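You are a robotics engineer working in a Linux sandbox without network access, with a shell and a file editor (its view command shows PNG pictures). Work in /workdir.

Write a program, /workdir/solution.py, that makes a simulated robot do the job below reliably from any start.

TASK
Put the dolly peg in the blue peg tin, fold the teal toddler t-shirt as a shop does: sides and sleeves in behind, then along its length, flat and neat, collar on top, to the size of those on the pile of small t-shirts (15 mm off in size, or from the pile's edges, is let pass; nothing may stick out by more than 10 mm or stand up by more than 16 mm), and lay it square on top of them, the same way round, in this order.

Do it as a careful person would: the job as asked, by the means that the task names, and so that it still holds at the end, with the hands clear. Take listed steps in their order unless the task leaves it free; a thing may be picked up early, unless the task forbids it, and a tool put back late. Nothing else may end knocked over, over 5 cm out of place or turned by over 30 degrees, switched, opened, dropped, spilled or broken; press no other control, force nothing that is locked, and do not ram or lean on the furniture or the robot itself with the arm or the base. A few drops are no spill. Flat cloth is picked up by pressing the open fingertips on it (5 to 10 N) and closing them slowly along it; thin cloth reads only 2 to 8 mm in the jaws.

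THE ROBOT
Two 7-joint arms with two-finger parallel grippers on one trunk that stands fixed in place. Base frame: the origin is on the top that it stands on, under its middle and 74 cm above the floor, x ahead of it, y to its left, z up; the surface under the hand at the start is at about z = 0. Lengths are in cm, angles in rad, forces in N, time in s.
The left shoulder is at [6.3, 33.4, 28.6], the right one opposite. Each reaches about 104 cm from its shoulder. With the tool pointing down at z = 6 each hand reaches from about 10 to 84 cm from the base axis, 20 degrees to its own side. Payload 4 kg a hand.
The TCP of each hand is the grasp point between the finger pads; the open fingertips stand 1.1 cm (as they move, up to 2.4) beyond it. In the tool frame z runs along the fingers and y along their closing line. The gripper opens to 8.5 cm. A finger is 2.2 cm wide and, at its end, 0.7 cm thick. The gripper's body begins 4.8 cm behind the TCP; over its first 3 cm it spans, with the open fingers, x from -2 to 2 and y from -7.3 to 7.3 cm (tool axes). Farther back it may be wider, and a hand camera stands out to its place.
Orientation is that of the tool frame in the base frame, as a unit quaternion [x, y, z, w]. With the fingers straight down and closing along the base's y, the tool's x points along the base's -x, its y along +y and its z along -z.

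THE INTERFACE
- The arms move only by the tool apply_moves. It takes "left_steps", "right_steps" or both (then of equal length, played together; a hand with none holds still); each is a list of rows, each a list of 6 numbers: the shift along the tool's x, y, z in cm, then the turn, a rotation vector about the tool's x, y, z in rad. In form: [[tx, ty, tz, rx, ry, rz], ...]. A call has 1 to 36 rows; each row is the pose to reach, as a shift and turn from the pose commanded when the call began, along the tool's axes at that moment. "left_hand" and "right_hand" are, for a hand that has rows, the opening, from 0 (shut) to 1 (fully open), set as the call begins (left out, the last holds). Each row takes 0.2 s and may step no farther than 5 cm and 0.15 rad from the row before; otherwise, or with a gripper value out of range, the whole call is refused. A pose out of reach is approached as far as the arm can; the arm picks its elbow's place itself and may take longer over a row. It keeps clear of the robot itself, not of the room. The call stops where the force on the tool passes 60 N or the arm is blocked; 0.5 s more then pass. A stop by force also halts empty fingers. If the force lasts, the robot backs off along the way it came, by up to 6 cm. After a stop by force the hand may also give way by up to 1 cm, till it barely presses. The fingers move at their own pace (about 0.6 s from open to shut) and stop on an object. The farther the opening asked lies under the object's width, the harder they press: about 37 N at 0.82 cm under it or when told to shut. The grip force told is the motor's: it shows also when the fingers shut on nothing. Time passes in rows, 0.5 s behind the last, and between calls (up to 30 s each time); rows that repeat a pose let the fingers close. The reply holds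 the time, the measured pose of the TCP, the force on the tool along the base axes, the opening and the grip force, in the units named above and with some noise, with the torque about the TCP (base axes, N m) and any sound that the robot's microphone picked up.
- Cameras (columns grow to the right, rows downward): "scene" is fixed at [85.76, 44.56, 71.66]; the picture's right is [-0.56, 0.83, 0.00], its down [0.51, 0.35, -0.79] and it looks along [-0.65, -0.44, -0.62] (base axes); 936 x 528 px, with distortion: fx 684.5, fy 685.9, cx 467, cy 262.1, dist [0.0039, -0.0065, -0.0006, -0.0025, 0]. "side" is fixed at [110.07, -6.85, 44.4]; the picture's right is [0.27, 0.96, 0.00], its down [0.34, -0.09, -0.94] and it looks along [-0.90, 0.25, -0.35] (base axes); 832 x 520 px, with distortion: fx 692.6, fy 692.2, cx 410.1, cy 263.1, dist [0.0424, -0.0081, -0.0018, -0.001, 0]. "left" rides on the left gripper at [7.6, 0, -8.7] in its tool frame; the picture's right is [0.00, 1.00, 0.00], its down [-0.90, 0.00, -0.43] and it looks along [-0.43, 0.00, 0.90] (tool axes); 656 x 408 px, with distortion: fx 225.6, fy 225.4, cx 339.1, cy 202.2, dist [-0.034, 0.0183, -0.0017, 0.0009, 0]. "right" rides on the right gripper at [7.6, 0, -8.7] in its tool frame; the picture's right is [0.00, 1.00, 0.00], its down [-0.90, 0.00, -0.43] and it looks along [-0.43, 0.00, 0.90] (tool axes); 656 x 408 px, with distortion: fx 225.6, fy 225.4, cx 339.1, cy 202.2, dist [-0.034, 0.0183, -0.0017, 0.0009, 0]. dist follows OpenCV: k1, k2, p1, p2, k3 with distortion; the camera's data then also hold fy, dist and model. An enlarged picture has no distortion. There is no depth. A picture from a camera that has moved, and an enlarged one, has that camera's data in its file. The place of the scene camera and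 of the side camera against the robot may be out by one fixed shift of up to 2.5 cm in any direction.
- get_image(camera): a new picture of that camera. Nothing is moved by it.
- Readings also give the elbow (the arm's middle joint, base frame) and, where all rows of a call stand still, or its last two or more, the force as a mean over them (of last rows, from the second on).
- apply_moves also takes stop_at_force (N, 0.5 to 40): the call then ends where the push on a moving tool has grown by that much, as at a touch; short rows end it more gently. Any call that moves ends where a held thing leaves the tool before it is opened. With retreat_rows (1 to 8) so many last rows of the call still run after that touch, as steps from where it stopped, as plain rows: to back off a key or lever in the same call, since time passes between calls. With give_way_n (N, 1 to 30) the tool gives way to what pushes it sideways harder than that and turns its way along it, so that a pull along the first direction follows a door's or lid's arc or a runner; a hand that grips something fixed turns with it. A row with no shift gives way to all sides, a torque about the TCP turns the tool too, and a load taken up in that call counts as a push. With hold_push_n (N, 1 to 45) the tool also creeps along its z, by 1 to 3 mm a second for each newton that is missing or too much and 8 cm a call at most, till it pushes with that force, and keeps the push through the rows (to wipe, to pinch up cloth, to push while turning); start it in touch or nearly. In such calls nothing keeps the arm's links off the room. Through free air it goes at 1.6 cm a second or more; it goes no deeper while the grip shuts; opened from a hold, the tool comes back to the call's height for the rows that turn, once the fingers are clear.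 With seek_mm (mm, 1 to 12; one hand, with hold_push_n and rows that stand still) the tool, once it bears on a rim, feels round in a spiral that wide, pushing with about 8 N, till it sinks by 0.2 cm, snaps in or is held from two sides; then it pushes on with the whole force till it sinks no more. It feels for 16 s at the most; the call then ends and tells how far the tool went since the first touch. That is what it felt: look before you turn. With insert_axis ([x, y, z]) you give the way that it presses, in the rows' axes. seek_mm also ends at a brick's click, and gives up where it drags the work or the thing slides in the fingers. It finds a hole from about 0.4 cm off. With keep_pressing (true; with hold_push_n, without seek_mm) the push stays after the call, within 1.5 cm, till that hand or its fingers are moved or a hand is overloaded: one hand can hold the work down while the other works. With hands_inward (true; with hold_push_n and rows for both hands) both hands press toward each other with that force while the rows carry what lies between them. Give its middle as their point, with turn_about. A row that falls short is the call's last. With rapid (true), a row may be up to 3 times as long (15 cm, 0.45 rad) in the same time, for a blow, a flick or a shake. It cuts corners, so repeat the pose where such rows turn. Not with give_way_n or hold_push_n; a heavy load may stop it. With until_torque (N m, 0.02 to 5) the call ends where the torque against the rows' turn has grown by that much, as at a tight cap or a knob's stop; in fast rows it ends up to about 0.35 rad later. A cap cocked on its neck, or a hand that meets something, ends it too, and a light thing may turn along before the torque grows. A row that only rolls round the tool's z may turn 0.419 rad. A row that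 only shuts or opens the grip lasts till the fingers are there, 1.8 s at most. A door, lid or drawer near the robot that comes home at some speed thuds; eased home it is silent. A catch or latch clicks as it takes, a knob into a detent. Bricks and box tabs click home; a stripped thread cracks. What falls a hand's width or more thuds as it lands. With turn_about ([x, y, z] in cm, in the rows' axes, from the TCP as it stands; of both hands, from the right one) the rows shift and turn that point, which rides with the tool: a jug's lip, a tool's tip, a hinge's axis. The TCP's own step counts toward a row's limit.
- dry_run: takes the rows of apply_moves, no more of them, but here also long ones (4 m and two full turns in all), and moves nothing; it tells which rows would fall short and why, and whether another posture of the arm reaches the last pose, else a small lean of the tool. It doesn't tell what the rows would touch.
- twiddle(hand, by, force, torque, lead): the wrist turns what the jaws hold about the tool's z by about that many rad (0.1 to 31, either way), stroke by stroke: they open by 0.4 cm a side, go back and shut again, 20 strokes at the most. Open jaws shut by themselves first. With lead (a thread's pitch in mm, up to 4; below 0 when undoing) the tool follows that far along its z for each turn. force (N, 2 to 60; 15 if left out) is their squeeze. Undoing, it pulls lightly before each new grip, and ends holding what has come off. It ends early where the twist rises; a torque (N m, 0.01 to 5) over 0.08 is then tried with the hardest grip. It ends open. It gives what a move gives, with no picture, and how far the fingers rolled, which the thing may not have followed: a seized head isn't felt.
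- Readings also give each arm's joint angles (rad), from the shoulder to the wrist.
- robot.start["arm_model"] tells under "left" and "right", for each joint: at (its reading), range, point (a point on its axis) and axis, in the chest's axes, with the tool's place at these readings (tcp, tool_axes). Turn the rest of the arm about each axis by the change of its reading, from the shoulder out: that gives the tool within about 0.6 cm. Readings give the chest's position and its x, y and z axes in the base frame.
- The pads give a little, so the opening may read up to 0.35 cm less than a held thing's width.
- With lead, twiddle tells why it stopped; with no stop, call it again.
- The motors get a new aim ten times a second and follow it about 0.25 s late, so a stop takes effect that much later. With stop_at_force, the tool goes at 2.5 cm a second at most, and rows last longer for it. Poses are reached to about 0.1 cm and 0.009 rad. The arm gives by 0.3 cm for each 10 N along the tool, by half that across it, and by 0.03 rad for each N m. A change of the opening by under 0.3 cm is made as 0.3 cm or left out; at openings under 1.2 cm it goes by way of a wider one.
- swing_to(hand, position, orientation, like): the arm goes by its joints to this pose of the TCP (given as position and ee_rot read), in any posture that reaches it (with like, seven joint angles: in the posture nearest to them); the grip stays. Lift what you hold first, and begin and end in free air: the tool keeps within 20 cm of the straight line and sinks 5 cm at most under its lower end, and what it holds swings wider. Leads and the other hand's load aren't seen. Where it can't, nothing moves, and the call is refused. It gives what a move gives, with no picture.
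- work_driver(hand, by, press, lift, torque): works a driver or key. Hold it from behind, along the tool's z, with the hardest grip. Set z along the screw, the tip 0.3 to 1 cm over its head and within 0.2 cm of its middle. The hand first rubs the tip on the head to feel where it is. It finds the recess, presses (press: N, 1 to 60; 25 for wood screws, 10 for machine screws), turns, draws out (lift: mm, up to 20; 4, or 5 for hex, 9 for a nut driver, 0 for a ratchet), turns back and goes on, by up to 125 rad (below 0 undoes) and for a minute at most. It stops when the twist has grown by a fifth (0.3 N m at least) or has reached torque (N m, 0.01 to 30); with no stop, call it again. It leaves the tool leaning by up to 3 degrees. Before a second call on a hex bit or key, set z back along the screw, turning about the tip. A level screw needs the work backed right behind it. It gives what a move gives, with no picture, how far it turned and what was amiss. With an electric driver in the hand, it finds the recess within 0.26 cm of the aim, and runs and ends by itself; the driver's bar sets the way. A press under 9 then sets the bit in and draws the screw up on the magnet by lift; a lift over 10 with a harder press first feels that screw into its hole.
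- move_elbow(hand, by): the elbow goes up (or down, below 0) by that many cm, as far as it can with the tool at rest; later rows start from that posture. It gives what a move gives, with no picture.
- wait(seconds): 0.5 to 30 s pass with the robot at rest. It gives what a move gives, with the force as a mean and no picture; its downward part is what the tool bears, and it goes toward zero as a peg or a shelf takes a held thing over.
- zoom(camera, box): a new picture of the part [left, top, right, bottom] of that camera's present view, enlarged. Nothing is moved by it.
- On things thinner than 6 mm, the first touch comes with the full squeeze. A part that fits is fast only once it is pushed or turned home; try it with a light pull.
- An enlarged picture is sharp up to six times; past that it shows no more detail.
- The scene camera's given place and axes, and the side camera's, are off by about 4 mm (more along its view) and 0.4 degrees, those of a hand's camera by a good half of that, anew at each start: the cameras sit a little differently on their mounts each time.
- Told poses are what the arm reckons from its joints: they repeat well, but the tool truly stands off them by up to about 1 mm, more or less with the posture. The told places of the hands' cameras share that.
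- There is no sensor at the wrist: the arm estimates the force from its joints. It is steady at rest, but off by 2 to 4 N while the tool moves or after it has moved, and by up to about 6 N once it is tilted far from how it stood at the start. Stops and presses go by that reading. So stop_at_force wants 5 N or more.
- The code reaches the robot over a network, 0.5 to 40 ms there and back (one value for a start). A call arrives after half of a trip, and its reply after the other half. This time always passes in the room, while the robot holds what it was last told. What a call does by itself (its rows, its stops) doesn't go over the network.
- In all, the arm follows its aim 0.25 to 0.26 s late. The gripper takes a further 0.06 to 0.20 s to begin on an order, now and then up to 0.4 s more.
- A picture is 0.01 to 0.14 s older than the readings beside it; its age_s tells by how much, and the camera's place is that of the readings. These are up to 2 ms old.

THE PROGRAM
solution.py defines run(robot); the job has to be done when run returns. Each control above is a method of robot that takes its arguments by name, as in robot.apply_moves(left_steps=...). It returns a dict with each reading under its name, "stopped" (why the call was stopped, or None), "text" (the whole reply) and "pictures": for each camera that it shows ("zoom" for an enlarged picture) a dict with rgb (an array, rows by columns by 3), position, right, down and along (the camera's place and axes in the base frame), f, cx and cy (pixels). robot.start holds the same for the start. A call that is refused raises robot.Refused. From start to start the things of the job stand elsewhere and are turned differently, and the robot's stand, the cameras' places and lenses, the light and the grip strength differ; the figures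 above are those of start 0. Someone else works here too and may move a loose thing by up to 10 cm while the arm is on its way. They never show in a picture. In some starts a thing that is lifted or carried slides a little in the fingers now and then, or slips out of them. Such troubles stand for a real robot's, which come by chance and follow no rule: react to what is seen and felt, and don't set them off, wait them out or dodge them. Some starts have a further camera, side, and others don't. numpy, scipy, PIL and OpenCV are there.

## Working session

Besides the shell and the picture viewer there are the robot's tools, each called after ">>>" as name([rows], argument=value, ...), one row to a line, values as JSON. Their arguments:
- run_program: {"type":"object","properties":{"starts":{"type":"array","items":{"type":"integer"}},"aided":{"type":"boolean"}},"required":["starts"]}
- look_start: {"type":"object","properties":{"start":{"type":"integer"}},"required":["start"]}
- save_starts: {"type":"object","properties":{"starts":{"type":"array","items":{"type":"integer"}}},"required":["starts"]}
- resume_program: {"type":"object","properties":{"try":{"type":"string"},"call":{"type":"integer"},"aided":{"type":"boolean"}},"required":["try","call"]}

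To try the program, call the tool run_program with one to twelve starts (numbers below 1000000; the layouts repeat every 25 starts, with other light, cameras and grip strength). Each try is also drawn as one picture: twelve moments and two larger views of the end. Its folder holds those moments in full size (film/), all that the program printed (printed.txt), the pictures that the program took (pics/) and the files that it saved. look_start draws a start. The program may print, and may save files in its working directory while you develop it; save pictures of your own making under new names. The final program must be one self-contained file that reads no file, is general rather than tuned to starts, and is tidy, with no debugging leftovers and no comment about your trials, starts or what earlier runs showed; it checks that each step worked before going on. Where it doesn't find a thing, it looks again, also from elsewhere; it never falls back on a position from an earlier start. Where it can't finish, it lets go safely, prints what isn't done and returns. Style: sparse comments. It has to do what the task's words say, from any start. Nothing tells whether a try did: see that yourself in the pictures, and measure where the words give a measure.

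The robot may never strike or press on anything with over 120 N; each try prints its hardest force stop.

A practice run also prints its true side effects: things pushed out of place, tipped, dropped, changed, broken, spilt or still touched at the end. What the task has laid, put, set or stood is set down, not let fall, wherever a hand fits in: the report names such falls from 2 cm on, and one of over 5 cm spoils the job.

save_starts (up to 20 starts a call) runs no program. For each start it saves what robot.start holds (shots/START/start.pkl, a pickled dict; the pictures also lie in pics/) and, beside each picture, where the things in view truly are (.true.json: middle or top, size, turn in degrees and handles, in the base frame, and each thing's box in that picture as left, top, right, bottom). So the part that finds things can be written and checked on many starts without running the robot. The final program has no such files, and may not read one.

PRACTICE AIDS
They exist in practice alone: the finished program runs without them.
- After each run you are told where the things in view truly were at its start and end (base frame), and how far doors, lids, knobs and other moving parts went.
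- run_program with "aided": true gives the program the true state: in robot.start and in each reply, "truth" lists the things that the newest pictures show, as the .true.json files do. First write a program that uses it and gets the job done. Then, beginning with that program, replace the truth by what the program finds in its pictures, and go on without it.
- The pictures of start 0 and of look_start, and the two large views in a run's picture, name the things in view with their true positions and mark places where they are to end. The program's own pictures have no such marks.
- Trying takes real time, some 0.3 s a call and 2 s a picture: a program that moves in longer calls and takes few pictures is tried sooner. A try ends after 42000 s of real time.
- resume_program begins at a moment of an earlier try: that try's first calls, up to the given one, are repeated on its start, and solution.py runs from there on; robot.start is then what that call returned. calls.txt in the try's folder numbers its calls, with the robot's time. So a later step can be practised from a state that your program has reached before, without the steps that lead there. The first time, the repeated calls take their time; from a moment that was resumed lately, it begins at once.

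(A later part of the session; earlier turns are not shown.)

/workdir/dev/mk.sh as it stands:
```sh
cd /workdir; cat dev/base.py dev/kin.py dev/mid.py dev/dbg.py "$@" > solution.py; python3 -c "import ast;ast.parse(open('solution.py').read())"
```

View /workdir/v/s.jpg

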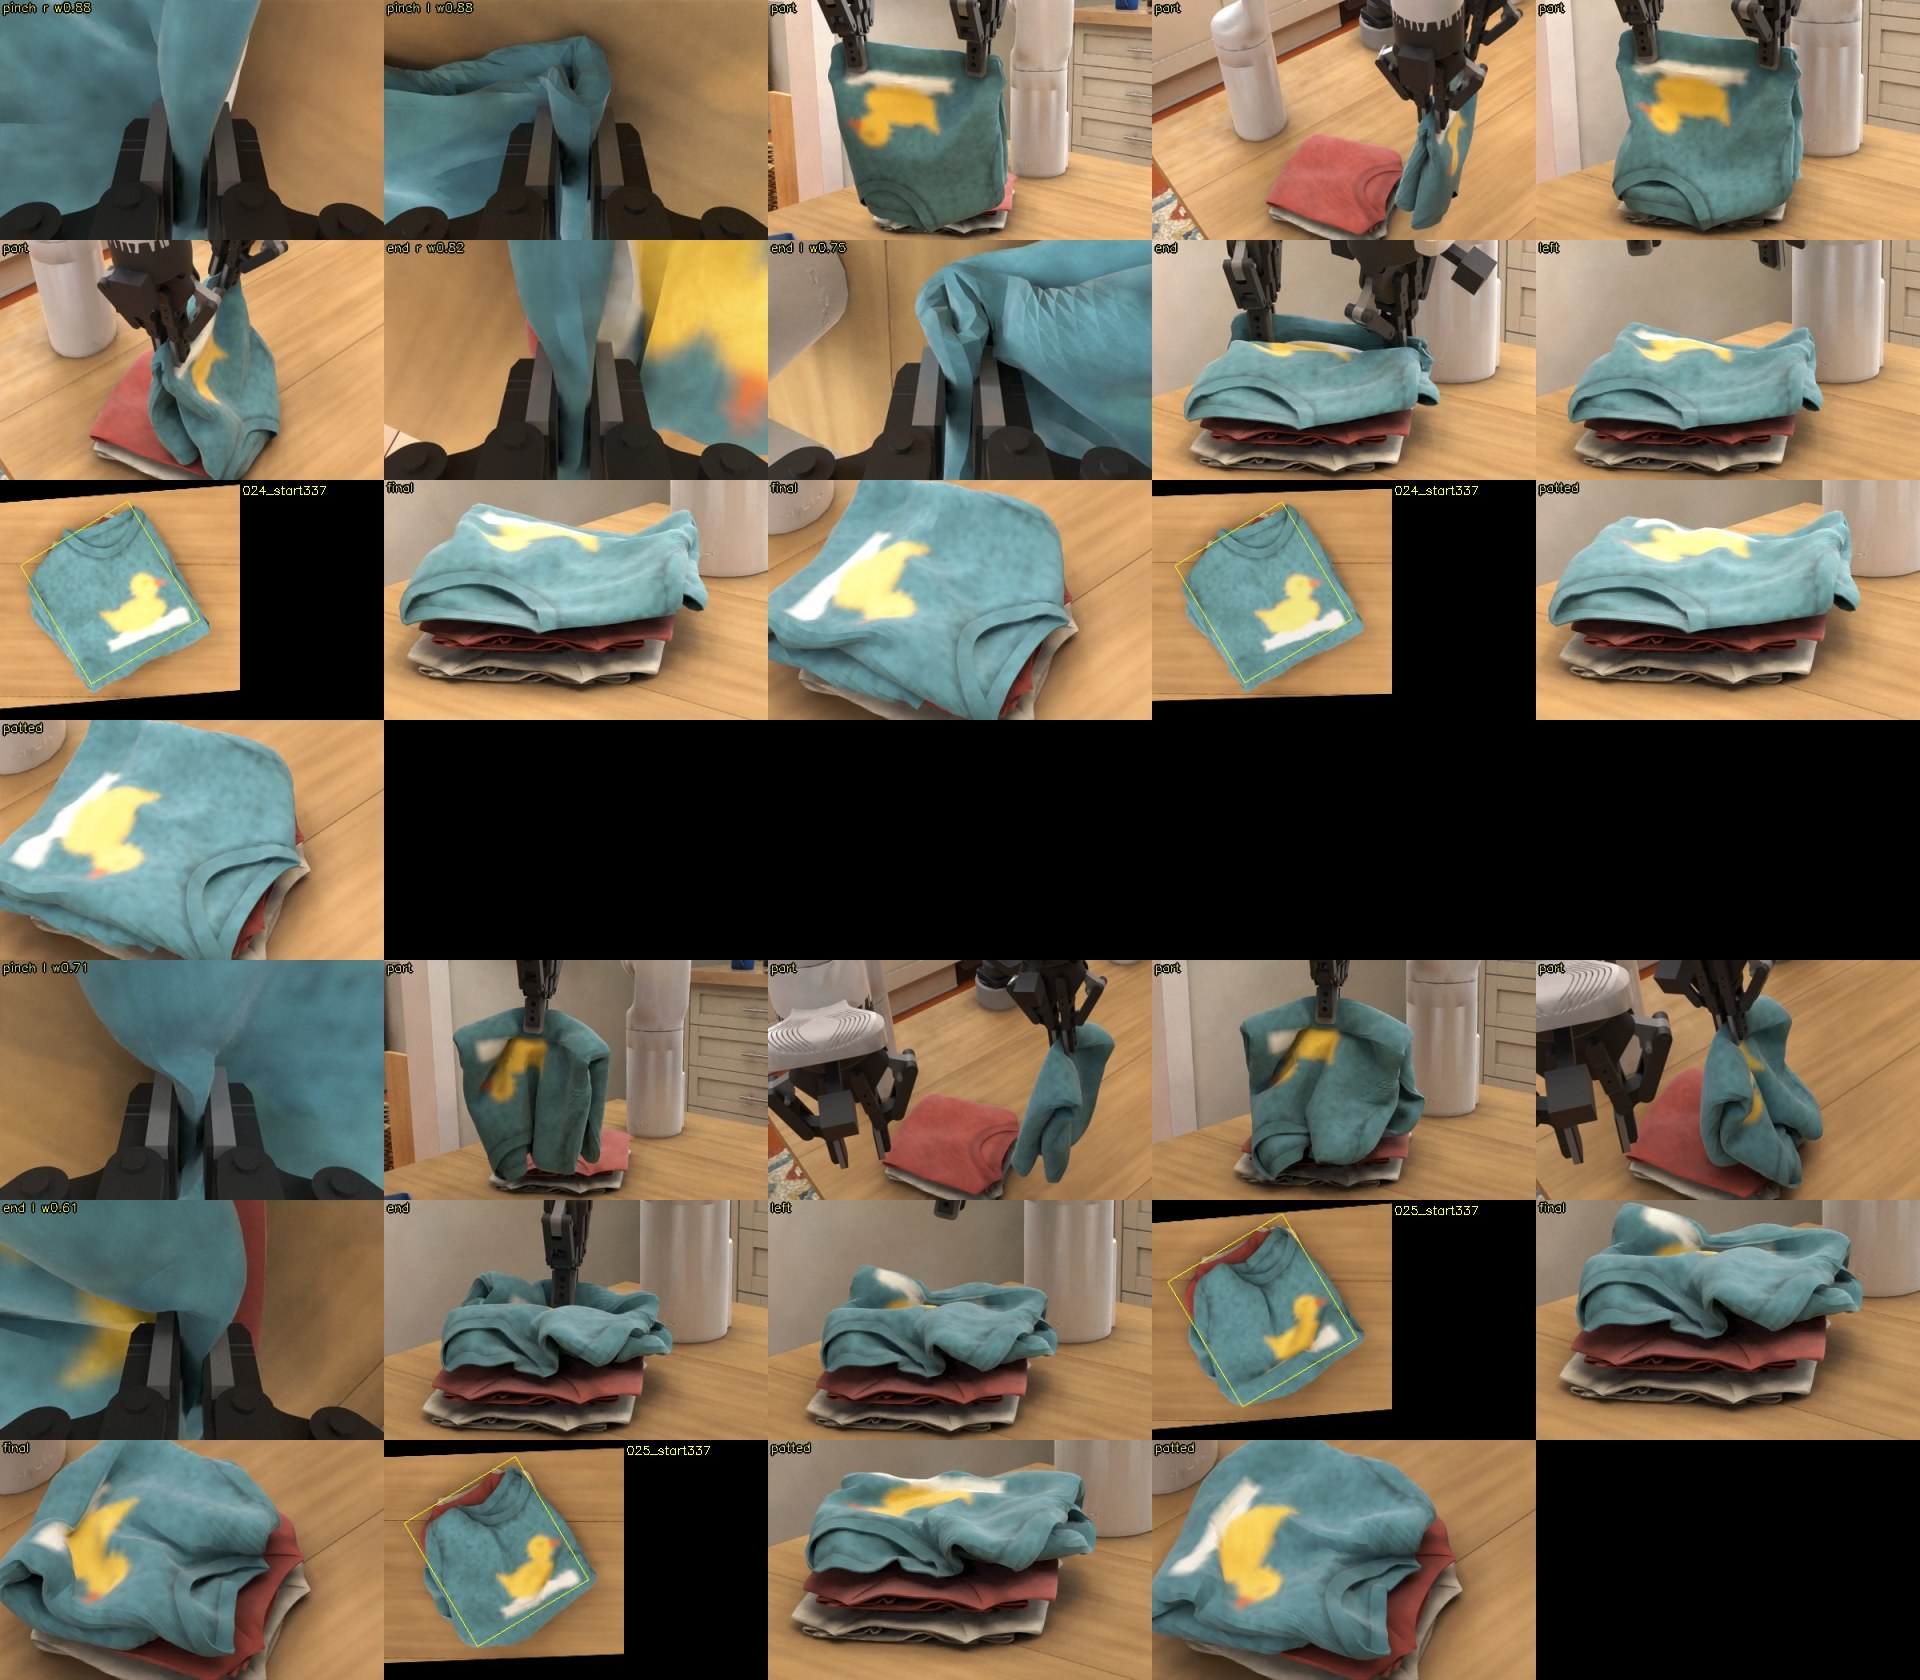

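```bash
cd /workdir; wc -l src/*; cat src/mk.sh; cat src/a_core.py
```

```text
  258 src/a_core.py
  232 src/b_see.py
  151 src/c_shirt.py
  202 src/d_plan.py
   48 src/e10.py
   27 src/e8.py
   75 src/e9.py
  141 src/e_work.py
   96 src/f_peg.py
  242 src/g_fold.py
   14 src/h_run.py
    1 src/mk.sh
    7 src/v1.txt
   56 src/x1.txt
   28 src/z_dbg.py
 1578 total
cd /workdir/src; cat [a-y]_*.py z_dbg.py "$@" > ../solution.py; python3 -c "import ast;ast.parse(open('../solution.py').read())"
"""Puts the peg in its tin, spreads and folds the t-shirt, and lays it on the pile. Lengths are in cm."""
import itertools
import math
from collections import namedtuple

import cv2
import numpy as np
from scipy import ndimage, optimize
from scipy.spatial.transform import Rotation as Rot

SIDES = ("left", "right")
OTHER = {"left": "right", "right": "left"}
SIGN = {"left": 1, "right": -1}
UP = np.array([0.0, 0.0, 1.0])
OPEN = 8.5
TIP = 2.4
CAMERA_AT = np.array([7.6, 0.0, -8.7 - TIP])
UPPER, FORE, HAND, SHOULDER_Z = 42.1, 31.4, 31.0 + TIP, 28.6


class Trouble(Exception):
    """The job can't go on."""


def xy(p):
    return np.array(p[:2], float)


def at(p, z):
    return np.array([p[0], p[1], z], float)


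def norm(v):
    return np.linalg.norm(v, axis=-1)


def unit(v):
    return np.asarray(v, float) / (norm(v)[..., None] + 1e-12)


def dot(a, b):
    return (np.asarray(a) * b).sum(-1)


def wrap(a):
    return (a + math.pi) % (2 * math.pi) - math.pi


def heading(v):
    return np.arctan2(v[..., 1], v[..., 0])


def along(a):
    return np.stack([np.cos(a), np.sin(a)], -1)


def left_of(v):
    return np.stack([-v[..., 1], v[..., 0]], -1)


class Frame(namedtuple("Frame", "centre angle")):
    """A frame on the table. Its points are (across, along): to the right of its heading, and with it."""

    def way(self, v):
        v, ahead = np.asarray(v, float), along(self.angle)
        return v[..., 1:] * ahead - v[..., :1] * left_of(ahead)

    def place(self, p):
        return self.centre + self.way(p)

    def local(self, p):
        d, ahead = np.asarray(p) - self.centre, along(self.angle)
        return np.stack([-dot(d, left_of(ahead)), dot(d, ahead)], -1)


def pose(p, z, yaw, lean=(0.0, 0.0)):
    """A hand's pose: its fingertips' place, the way its camera faces (not wrapped), and the fingers' lean from straight down."""
    p, lean = np.asarray(p, float), np.asarray(lean, float)
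    return np.stack(np.broadcast_arrays(p[..., 0], p[..., 1], z, yaw, lean[..., 0], lean[..., 1]), -1)


def rotation(q):
    return Rot.from_rotvec([q[5], -q[4], 0]) * Rot.from_euler("z", q[3]) * Rot.from_quat([0, 1, 0, 0])


def pointing(q):
    tilt = norm(q[..., 4:])[..., None]
    return np.concatenate([q[..., 4:] * np.sinc(tilt / math.pi), -np.cos(tilt)], -1)


def tcp(q):
    return q[:3] - TIP * pointing(q)


def raised(q, by):
    return q + [0, 0, by, 0, 0, 0]


class Arm:
    """A rough model of an arm with its elbow up, good for ranking plans."""

    RADII = np.array([5.0] * 3 + [5.2] * 4 + [4.8] * 3 + [4.6] * 4 + [3.0, 3.0, 1.8, 2.8])
    HAND_BALLS = slice(10, None)

    def __init__(self, base):
        self.base, self.shoulder = base, at(base, SHOULDER_Z)

    def inward(self, p):
        """The yaw that has the wrist in the middle of its range."""
        return heading(p[..., :2] - self.base) + math.pi

    def joints(self, q):
        """Elbow and wrist, and how far the arm is from the ends of its reach."""
        way = pointing(q)
        wrist = q[..., :3] - HAND * way
        span = norm(wrist - self.shoulder)
        ahead = unit(wrist - self.shoulder)
        cos = np.clip((UPPER ** 2 + span ** 2 - FORE ** 2) / (2 * UPPER * span), -1, 1)[..., None]
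        elbow = self.shoulder + UPPER * (cos * ahead + np.sqrt(1 - cos ** 2) * unit(UP - ahead * ahead[..., 2:]))
        bend = np.arccos(np.clip(dot(unit(wrist - elbow), way), -1, 1))
        out = norm(wrist[..., :2] - self.base)
        return elbow, wrist, np.min([span - 25.5, 70.5 - span, (1.92 - bend) * 30, out - 14], 0)

    def twist(self, q):
        return self.inward(self.joints(q)[1]) - q[..., 3]

    def balls(self, q):
        elbow, wrist, _ = self.joints(q)
        way, tip = pointing(q), q[..., :3]
        side = np.concatenate([-along(q[..., 3]), 0 * tip[..., :1]], -1)
        side = unit(side - way * dot(side, way)[..., None])
        jaw = np.cross(way, side)
        points = [0 * tip + at(self.base, z) for z in (8, 18, SHOULDER_Z)]
        points += [self.shoulder + (elbow - self.shoulder) * t for t in (0.25, 0.5, 0.75, 1)]
        points += [elbow + (wrist - elbow) * t for t in (0.33, 0.67, 1)]
        points += [tip - way * d for d in (28, 23, 18, 13)]
        points += [tip - way * 8 + jaw * 2.8, tip - way * 8 - jaw * 2.8, tip - way * 2, tip - way * 12 + side * 7.6]
        return np.stack(points, -2)

    def eye_pose(self, over, distance=58):
        """The pose that has the camera look at a place from as nearly above as it can, past the fingers."""
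        out, tries = unit(over - self.base), []
        for tilt in sorted(np.arange(-10, 17) * 0.05, key=abs):
            q = pose(over - out * distance * math.sin(tilt), distance * math.cos(tilt), self.inward(over), out * (tilt + 0.17))
            q[:3] -= rotation(q).apply(CAMERA_AT)
            tries.append(q)
        return max(tries, key=lambda q: min(self.joints(q)[2], 1.5))


class Bot:
    """The robot, moved by poses of its fingertips."""

    def __init__(self, robot):
        self.robot, self.last = robot, robot.start
        start = robot.start if "arm_model" in robot.start else dev_model()  # DEV
        self.arm = {s: Arm(xy(start["arm_model"][s]["point"][0]) + xy(start["chest position"])) for s in SIDES}
        self.cmd = {s: self.measured(s) for s in SIDES}

    def measured(self, s):
        turn = Rot.from_quat(self.last[s + "_ee_rot"])
        way = turn.apply(UP)
        tip = self.last[s + "_position"] + TIP * way
        lean = unit(way[:2]) * math.acos(np.clip(-way[2], -1, 1))
        yaw = heading((Rot.from_rotvec([-lean[1], lean[0], 0]) * turn).apply([-1, 0, 0]))
        joints = self.last[s + "_joint angles"]
        near = self.arm[s].inward(tip - HAND * way) - SIGN[s] * (joints[6] + joints[4] * math.cos(joints[5]))
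        return pose(tip, tip[2], near + wrap(yaw - near), lean)

    def resync(self):
        """In free air: takes up where the hands are, if that isn't where they were sent."""
        for s in SIDES:
            miss = self.measured(s) - self.cmd[s]
            if norm(miss[:3]) > 0.6 or norm(miss[3:]) > 0.035:
                self.cmd[s] = self.measured(s)

    def contorted(self, s):
        return abs(self.last[s + "_joint angles"][2]) > 1.2

    def width(self, s):
        return self.last[s + "_width"]

    def rows(self, paths):
        args = {}
        for s, path in paths.items():
            back, turns = rotation(self.cmd[s]).inv(), [np.zeros(3)]
            for q in path:
                turn = (back * rotation(q)).as_rotvec()
                turns.append(min((turn, turn - 2 * math.pi * unit(turn)), key=lambda t: norm(t - turns[-1])))
            shifts = back.apply([tcp(q) - tcp(self.cmd[s]) for q in path])
            args[s + "_steps"] = np.c_[shifts, turns[1:]].round(4).tolist()
        return args

    def steps(self, paths, step, turn):
        """The paths from where the hands are now, cut into rows no longer than step and turn."""
        paths = {s: np.vstack([self.cmd[s], path]) for s, path in paths.items()}
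        gaps = np.array([np.diff(path, axis=0) for path in paths.values()])
        need = np.maximum(norm(gaps[..., :3]) / step, (np.abs(gaps[..., 3]) + norm(gaps[..., 4:])) / turn).max(0)
        counts = np.maximum(1, np.ceil(need)).astype(int)
        return {s: np.vstack([np.linspace(a, b, n + 1)[1:] for a, b, n in zip(path, path[1:], counts)])
                for s, path in paths.items()}

    def go(self, paths, step=4.6, grip=None, **options):
        """Moves the hands in step through their poses; True if they got to the end."""
        paths = self.steps(paths, step, 0.145)
        hands = {s + "_hand": min(1.0, width / OPEN) for s, width in (grip or {}).items()}
        turns = max(np.ptp(np.r_[self.cmd[s][3], path[:, 3]]) for s, path in paths.items())
        count = 36 if turns < 2.7 else 18
        for i in range(0, len(next(iter(paths.values()))), count):
            part = {s: path[i:i + count] for s, path in paths.items()}
            self.last = self.robot.apply_moves(**self.rows(part), **hands, **options)
            cut = bool(self.last["stopped"]) or "out of reach" in self.last["text"]
            for s, path in part.items():
                self.cmd[s] = self.measured(s) if cut else path[-1]
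            if cut:
                return False
        return True

    def can(self, paths):
        rows = self.rows(self.steps(paths, 25, 1.5))
        self.verdict = self.robot.dry_run(**{name: steps[:36] for name, steps in rows.items()})["text"]  # DEV
        return "fall short" not in self.verdict

    def grip(self, widths):
        return self.go({s: [self.cmd[s]] for s in widths}, grip=widths)

    def swing(self, s, q):
        arm = self.arm[s]
        like = [-SIGN[s] * float(heading(xy(q) - arm.base)), 0.3, 0.0, 1.3, 0.0, 1.4, SIGN[s] * float(arm.twist(q))]
        try:
            self.last = self.robot.swing_to(hand=s, position=tcp(q).tolist(), orientation=rotation(q).as_quat().tolist(), like=like)
        except self.robot.Refused:
            return False
        self.cmd[s] = self.measured(s)
        return not self.last["stopped"]

    def picture(self, camera):
        return self.robot.get_image(camera=camera)["pictures"][camera]

    def zoom(self, camera, picture, centre, radius):
        ring = centre + radius * along(np.arange(12) * math.pi / 6)
        uv = np.nan_to_num(project(picture, np.c_[ring, np.zeros(12)]))
        size = np.array(picture["rgb"].shape[1::-1])
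        low = np.clip(uv.min(0), 0, size - 40)
        box = np.r_[low, np.clip(uv.max(0), low + 40, size)]
        return self.robot.zoom(camera=camera, box=box.astype(int).tolist())["pictures"]["zoom"]


def project(picture, points):
    d = np.asarray(points, float) - picture["position"]
    z = d @ picture["along"]
    z = np.where(z < 1, np.nan, z)
    x, y = d @ picture["right"] / z, d @ picture["down"] / z
    k = picture.get("dist")
    if k is not None:
        r2 = x * x + y * y
        g = np.where(r2 < 4, 1 + k[0] * r2 + k[1] * r2 ** 2 + k[4] * r2 ** 3, np.nan)
        x, y = x * g + 2 * k[2] * x * y + k[3] * (r2 + 2 * x * x), y * g + k[2] * (r2 + 2 * y * y) + 2 * k[3] * x * y
    return np.stack([picture["cx"] + picture["f"] * x, picture["cy"] + picture.get("fy", picture["f"]) * y], -1)
```

```bash
cd /workdir; cat src/b_see.py
```

```text
class Grid:
    """A patch of the level plane as seen from above: rows run along -x, columns along -y."""

    def __init__(self, centre, half, scale):
        self.scale = scale
        self.corner = xy(centre) + half
        self.shape = tuple(np.broadcast_to(np.round(2 * np.asarray(half) * scale).astype(int), 2))

    def places(self, cells):
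        return self.corner - (np.asarray(cells) + 0.5) / self.scale

    def cells(self, places):
        return (self.corner - np.asarray(places)) * self.scale - 0.5

    def all_places(self):
        return self.places(np.moveaxis(np.indices(self.shape), 0, -1))

    def sample(self, field, places, outside):
        cells = np.moveaxis(self.cells(places), -1, 0)
        return ndimage.map_coordinates(field, cells, order=1, cval=outside, output=float)

    def disc(self, radius):
        n = 2 * max(1, round(radius * self.scale)) + 1
        return cv2.getStructuringElement(cv2.MORPH_ELLIPSE, (n, n))

    def opened(self, mask, radius):
        return cv2.morphologyEx(mask.astype(np.uint8), cv2.MORPH_OPEN, self.disc(radius)) > 0

    def closed(self, mask, radius):
        return cv2.morphologyEx(mask.astype(np.uint8), cv2.MORPH_CLOSE, self.disc(radius)) > 0

    def grown(self, mask, radius):
        return cv2.dilate(mask.astype(np.uint8), self.disc(radius)) > 0

    def depth(self, mask):
        """Distance to the mask's edge, above zero inside it."""
        inside, outside = (cv2.distanceTransform(m.astype(np.uint8), cv2.DIST_L2, 0) for m in (mask, ~mask))
        return np.clip(np.where(mask, inside - 0.5, 0.5 - outside) / self.scale, -200, 200)

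    def blobs(self, mask, least):
        labels, n = ndimage.label(mask)
        sizes = np.bincount(labels.ravel(), minlength=n + 1)[1:] / self.scale ** 2
        return [ndimage.binary_fill_holes(labels == i + 1) for i in np.argsort(-sizes) if sizes[i] >= least]

    def area(self, mask):
        return mask.sum() / self.scale ** 2

    def outline(self, mask):
        found = cv2.findContours(mask.astype(np.uint8), cv2.RETR_EXTERNAL, cv2.CHAIN_APPROX_NONE)[0]
        return self.places(max(found, key=len)[:, 0, ::-1])

    def middle(self, mask):
        return self.places(ndimage.center_of_mass(mask))

    def box(self, mask):
        """The least rectangle round the mask: its frame, headed along its length, and its width and length."""
        centre, size, angle = cv2.minAreaRect(self.outline(mask).astype(np.float32))
        angle = math.radians(angle + (90 if size[1] > size[0] else 0))
        return Frame(np.array(centre), angle), np.sort(size) + 1 / self.scale

    def hull(self, mask):
        return self.filled(cv2.convexHull(self.outline(mask).astype(np.float32))[:, 0])

    def filled(self, polygon):
        mask = np.zeros(self.shape, np.uint8)
        return cv2.fillPoly(mask, [np.round(self.cells(polygon)[:, ::-1] * 16).astype(np.int32)], 1, shift=4) > 0


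def tints(rgb):
    """Green against red, and blue against green."""
    f = np.log(rgb.astype(np.float32) + 2)
    return f[..., 1] - f[..., 0], f[..., 2] - f[..., 1]


class View:
    """A picture laid onto a grid at height z; its tints are told against the table's."""

    def __init__(self, picture, grid, z, table):
        self.grid = grid
        self.table_is = table  # DEV
        places = grid.all_places()
        uv = np.nan_to_num(project(picture, np.dstack([places, np.full(grid.shape, z)])), nan=-9).astype(np.float32)
        h, w = picture["rgb"].shape[:2]
        self.seen = (uv[..., 0] > 1) & (uv[..., 0] < w - 2) & (uv[..., 1] > 1) & (uv[..., 1] < h - 2)
        self.rgb = cv2.remap(np.asarray(picture["rgb"], np.float32), uv[..., 0], uv[..., 1], cv2.INTER_LINEAR)
        soft = cv2.GaussianBlur(self.rgb, (0, 0), 1.0)
        u, v = tints(soft)
        self.u, self.v, self.light = u - table[0], v - table[1], soft[..., 1] / table[2]
        self.clipped = soft[..., 0] > 247

    def table(self):
        return self.seen & (self.u > -0.075) & ((self.u < 0.1) | self.clipped & (self.u < 0.25)) & (np.abs(self.v) < 0.17)

    def coloured(self):
        """Neither the table's colour nor the grey of the robot, nor a blend of the two."""
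        return self.seen & (self.light > 0.25) & ((self.u < -0.11) | (np.abs(self.v - 1.55 * self.u) > 0.33))

    def teal(self):
        return self.seen & (self.u > 0.34) & (self.v > 0.45 * self.u) & (self.v < 1.05 * self.u) & (self.light > 0.15)

    def printed(self):
        """White or yellow, as the print on the shirt's front."""
        return self.seen & (self.light > 0.9) & (self.u > -0.05) & (self.u < 0.4) & ((self.u > 0.12) | (self.v < -0.15))

    def blue(self):
        return self.seen & (self.u > 0.25) & (self.v > 0.57) & (self.v > 1.2 * self.u)

    def red(self):
        return self.seen & (self.u < -0.2) & (self.v > 0.2)


def table_colour(picture):
    """The commonest wood colour of the top ahead of the robot, and how much of it is washed out."""
    rgb = View(picture, Grid((32, 0), np.array([22, 30]), 2), 0, (0, 0, 1)).rgb.reshape(-1, 3)
    u, v = tints(rgb)
    wood = (rgb[:, 1] > 40) & (u < 0.02) & (u > -0.45) & (v < -0.1)
    if wood.sum() < 200:
        return (-0.25, -0.43, 130.0), 1.0
    return (np.median(u[wood]), np.median(v[wood]), np.median(rgb[wood, 1])), float(np.mean(rgb[:, 1] > 245))


TABLE = Grid((35, 0), np.array([45, 70]), 2)
Thing = namedtuple("Thing", "frame size")


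def rectangle(size):
    return np.array([[-1, 1], [1, 1], [1, -1], [-1, -1]]) * np.asarray(size) / 2


def patches(grid, mask, least):
    return grid.blobs(grid.closed(grid.opened(mask, 0.2), 0.4), least)


def find_tin(view, on_top):
    for mask in patches(view.grid, view.blue(), 40):
        frame, size = view.grid.box(mask)
        if 5 < size[0] < 14 and 11 < size[1] < 22 and on_top(frame.centre):
            return Thing(frame, size)
    return None


def find_pile(view, on_top):
    """The top shirt of the pile, headed toward its collar, where the shoulders leave the corners bare."""
    for mask in patches(view.grid, view.red(), 150):
        frame, size = view.grid.box(mask)
        if 15 < size[0] and size[1] < 24 and view.grid.area(mask) > 0.8 * size.prod() and on_top(frame.centre):
            bare = norm(view.grid.outline(mask)[:, None] - frame.place(rectangle(size))).min(0)
            quarter = int(np.argmax(np.minimum(bare, np.roll(bare, -1)) + [0.2, 0, 0.2, 0]))
            return Thing(Frame(frame.centre, frame.angle - quarter * math.pi / 2), size[::-1] if quarter % 2 else size)
    return None


def peg_kernels(scale, angle):
    """A peg's quarters as filters: light wood, a dark slot, and a shadow round it."""
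    size = 12 * scale + 1
    across, length = np.moveaxis(Frame(0, angle).local(Grid((0, 0), size / scale / 2, 3 * scale).all_places()), -1, 0)
    beyond = np.maximum(np.abs(across) - 0.7, np.abs(length) - 4.5)
    shade = np.select([beyond > 0, (np.abs(across) < 0.17) & (length < 1)], [-0.5, -1.0], 1.0)
    for a, b in itertools.product((1, -1), repeat=2):
        part = (beyond < 0.7) & (a * across > 0) & (b * length > 0)
        kernel = np.where(part, shade - shade[part].mean(), 0).astype(np.float32)
        yield cv2.resize(kernel * 18 / np.abs(kernel).sum(), (size, size), interpolation=cv2.INTER_AREA)


def find_peg(view, within):
    """The likeliest place of the peg, and its contrast."""
    grid, angles = view.grid, np.arange(48) * math.pi / 24
    light, wood = np.log(view.rgb[..., 1] + 2), view.table().astype(np.float32)
    share, ground = (cv2.GaussianBlur(f, (0, 0), 2 * grid.scale) for f in (wood, wood * light))
    light = np.clip(light - ground / (share + 1e-3), -0.7, 0.4)
    quarters = np.array([[cv2.filter2D(light, -1, k) for k in peg_kernels(grid.scale, a)] for a in angles])
    hidden = grid.opened(~view.seen | (view.light < 0.3), 0.5)
    scores = (2 * quarters.min(1) + quarters.mean(1)) / 3 * (within & (share > 0.7) & (grid.depth(hidden) < -2.5))
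    best = np.unravel_index(scores.argmax(), scores.shape)
    return Frame(grid.places(best[1:]), angles[best[0]]), scores[best]


def find_shirt(view):
    """The teal patch, with its print."""
    grid = view.grid
    for teal in patches(grid, view.teal(), 60):
        return patches(grid, teal | grid.hull(teal) & view.printed(), 0)[0]
    return None


class Room:
    """What is known of the top: where it ends, what stands on it, and how much room there is at each place."""

    LOW, TALL = 4.3, 16.0

    def __init__(self, posts):
        self.to_posts = np.min([norm(TABLE.all_places() - p) for p in posts], 0) - 5.5
        self.inside = self.to_low = self.to_others = np.full(TABLE.shape, 99.0)
        self.tin = self.pile = None

    def learn(self, views):
        shirt = np.any([mask for mask in map(find_shirt, views) if mask is not None] + [self.inside > 999], 0)
        taken = np.any([TABLE.opened(v.coloured(), 0.5) for v in views], 0) & ~TABLE.grown(shirt, 1.5)
        bare = TABLE.closed(np.any([v.table() for v in views], 0) & ~taken | shirt, 0.5)
        parts = TABLE.blobs(TABLE.opened(bare, 1.5), 500)
        if not parts:
            raise Trouble("the table top is not made out")
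        top = TABLE.hull(parts[0])
        self.inside = TABLE.depth(top)
        for view in views:
            self.follow(view)
        self.to_others = -TABLE.depth(TABLE.opened(top & ~bare & (self.to_posts > 8) & (self.to_low > 4), 1.0))

    def on_top(self, p):
        return TABLE.sample(self.inside, [p], -99)[0] > -2

    def follow(self, view, least=3.0):
        """Keeps track of the tin and the pile, if they are seen to have moved by at least that much."""
        def newer(old, new):
            return new if new and (not old or norm(new.frame.centre - old.frame.centre) >= least) else old

        self.tin, self.pile = newer(self.tin, find_tin(view, self.on_top)), newer(self.pile, find_pile(view, self.on_top))
        low = np.zeros(TABLE.shape, bool)
        for thing in filter(None, (self.tin, self.pile)):
            low |= TABLE.filled(thing.frame.place(rectangle(thing.size + 0.6)))
        self.to_low = -TABLE.depth(low)

    def space(self):
        ahead = TABLE.all_places()[..., 0] - 3
        return np.min([self.inside, self.to_posts, self.to_low, self.to_others - 2, ahead], 0)

    def headroom(self, points):
        low, others = (TABLE.sample(field, points[..., :2], 99) for field in (self.to_low, self.to_others))
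        z = points[..., 2]
        return np.min([z + 0.5, np.maximum(z - self.LOW, low - 1), np.maximum(z - self.TALL, others)], 0)
```

```bash
cd /workdir; cat src/c_shirt.py
```

```text
HEM, CUFF = np.array([14.5, -18.5]), np.array([22.4, 10.0])
HEM_OUT, CUFF_OUT = unit([1.0, -1.0]), unit([1.0, 0.2])
HALF = np.array([HEM, (14.3, 3.8), (18.0, 3.0), CUFF, (12.3, 15.8), (5.9, 18.6), (4.8, 19.8), (2.5, 18.7), (0, 18.4)])
PATTERN = np.vstack([HALF, HALF[-2::-1] * [-1, 1]])
SHEET = Grid((0, 0), 60, 4)
PATTERN_DEPTH = SHEET.depth(SHEET.filled(PATTERN)) - 0.1
Tip = namedtuple("Tip", "point out merit")
Block = namedtuple("Block", "frame size ragged")


def dense(polygon, step):
    return np.vstack([np.linspace(a, b, int(norm(b - a) / step) + 1, endpoint=False)
                      for a, b in zip(polygon, np.roll(polygon, -1, 0))])


class Crease(namedtuple("Crease", "angle offset")):
    """A line across the pattern; what lies beyond it is turned over."""

    def beyond(self, p):
        return dot(p, along(self.angle)) - self.offset

    def mirrored(self, p):
        return p - 2 * self.beyond(p)[..., None] * along(self.angle)

    def folded(self, p):
        return np.where(self.beyond(p)[..., None] > 0, self.mirrored(p), p)

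    def depth(self, p):
        layers = SHEET.sample(PATTERN_DEPTH, [p, self.mirrored(p)], -30)
        return np.minimum(-self.beyond(p), layers.max(0))


NO_CREASE = Crease(0.0, 50.0)


class Lie(namedtuple("Lie", "frame crease misfit")):
    """How the shirt lies, if it is flat but for one crease."""

    def place(self, p):
        return self.frame.place(self.crease.folded(p))

    def under(self, place):
        """The points of the pattern that lie at a place, one for each layer."""
        p = self.frame.local(place)
        layers = np.array([p, self.crease.mirrored(p)])
        depths = SHEET.sample(PATTERN_DEPTH, layers, -30)
        return layers[depths >= min(-1.5, depths.max())]

    def covered(self, p):
        """How deep the pattern's point p lies inside the other layer."""
        return SHEET.sample(PATTERN_DEPTH, [self.crease.mirrored(p)], -30)[0]


class Catalogue:
    """The pattern's outlines under all single creases, to be matched at any turn."""

    RADII, TURNS = np.arange(4, 28, 1.5), np.arange(72) * math.pi / 36

    def __init__(self):
        self.polar = self.RADII[:, None, None] * along(self.TURNS)
        cells = Grid((0, 0), 30, 1).all_places()
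        self.creases = [Crease(a, d) for a in self.TURNS[::2] for d in np.arange(0, 24, 2.0)]
        self.middles = [cells[c.depth(cells) > 0].mean(0) for c in self.creases]
        self.shapes = np.array([self.signature(c.depth(m + self.polar)) for c, m in zip(self.creases, self.middles)])

    def signature(self, depth):
        return np.clip(depth, -2, 2) * np.sqrt(self.RADII)[:, None]

    def guesses(self, cloth, count):
        seen = self.signature(cloth.depth(Frame(cloth.middle, 0.0).place(self.polar)))
        overlap = np.fft.irfft((np.fft.rfft(seen) * np.fft.rfft(self.shapes).conj()).sum(1))
        cost = (self.shapes ** 2).sum((1, 2)) - 2 * overlap.max(1)
        for i in np.argsort(cost)[:count]:
            angle = self.TURNS[overlap[i].argmax()]
            yield np.r_[cloth.middle - Frame(0, angle).way(self.middles[i]), angle, self.creases[i]]


class Cloth:
    """The shirt as seen from above."""

    def __init__(self, view, mask):
        self.view = view  # DEV
        self.grid, self.mask, self.places = view.grid, mask, view.grid.all_places()
        self.area, self.middle = self.grid.area(mask), self.grid.middle(mask)
        self.edge, self.field = self.grid.outline(mask), self.grid.depth(mask)
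        self.shade = ndimage.gaussian_gradient_magnitude(np.log(view.rgb[..., 1] + 2), 0.15 * self.grid.scale) * self.grid.scale
        self.print_area = self.grid.area(self.grid.opened(view.printed() & (self.field > 0.5), 0.25))

    def depth(self, p):
        return self.grid.sample(self.field, p, -20)

    def extreme(self, way, near, within):
        """The point of the outline that lies farthest along way, near a place."""
        gaps = norm(self.edge - near)
        edge = self.edge[gaps <= max(within, gaps.min())]
        reach = edge @ way
        return edge[reach > reach.max() - 0.15].mean(0)

    def rim(self, frame, across, end):
        """Where the outline ends along a frame, at its head (1) or foot (-1), that far across it."""
        line = frame.place(np.c_[np.full(240, across), end * np.linspace(0, 24, 240)])
        return line[np.flatnonzero(np.r_[True, self.depth(line[1:]) > 0])[-1]]

    def tip(self, way, near, within):
        """A corner of the outline. A sharp one with no other edges near it is likely a single layer."""
        point = self.extreme(way, near, within)
        gaps = norm(self.places - point)
        out = unit(point - self.places[self.mask & (gaps < 3.5)].mean(0))
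        inner = self.shade[(self.field > 0.55) & (gaps < 4)]
        rough = np.percentile(inner, 90) if len(inner) else 1.0
        return Tip(point, out, -10 * max(self.mask[gaps < 3].mean(), 0.24) - 3 * rough)

    def tips(self):
        disc = self.grid.disc(3.0).astype(np.float32)
        share = self.grid.sample(cv2.filter2D(self.mask.astype(np.float32), -1, disc / disc.sum()), self.edge, 1)
        found = []
        for p in self.edge[np.argsort(share)[:np.count_nonzero(share < 0.42)]]:
            if all(norm(p - tip.point) > 4 for tip in found):
                found.append(self.tip(unit(p - self.places[self.mask & (norm(self.places - p) < 3.5)].mean(0)), p, 1.5))
        return found

    def lie(self, catalogue):
        edge, rim = self.edge[::6], dense(PATTERN, 1.5)

        def misses(x):
            frame, crease = Frame(x[:2], x[2]), Crease(*x[3:])
            return np.r_[crease.depth(frame.local(edge)), np.minimum(self.depth(frame.place(crease.folded(rim))), 0)]

        fits = [optimize.least_squares(misses, x, loss="cauchy", f_scale=0.5, x_scale=[1, 1, 0.05, 0.05, 1], max_nfev=30)
                for x in catalogue.guesses(self, 14)]
        best = min(fits, key=lambda fit: fit.cost)
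        x = best.x
        crease = Crease(*x[3:]) if Crease(*x[3:]).beyond(PATTERN).max() > 2.5 else NO_CREASE
        return Lie(Frame(x[:2], x[2]), crease, np.minimum(np.abs(best.fun), 3).sum() / len(edge))

    def block(self, angle):
        """The folded shirt as a rectangle headed about that way, and how far anything sticks out of it."""
        for _ in range(3):
            frame = Frame(self.middle, angle)
            x, y = frame.local(self.edge).T
            band = (y > y.min() + 2) & (y < y.max() - 4.5)
            sides = [band & (k * x > 0) for k in (-1, 1)]
            if min(side.sum() for side in sides) < 20:
                return Block(frame, np.zeros(2), 99.0)
            angle -= np.mean([np.polyfit(y[side], x[side], 1)[0] for side in sides])
        low = np.array([np.median(x[sides[0]]), np.median(y[(y < 0) & (np.abs(x) < 0.7 * x.max())])])
        high = np.array([np.median(x[sides[1]]), y.max()])
        ragged = max(low[0] - x.min(), x.max() - high[0], low[1] - y.min())
        return Block(Frame(frame.place((low + high) / 2), frame.angle), high - low, ragged)
```

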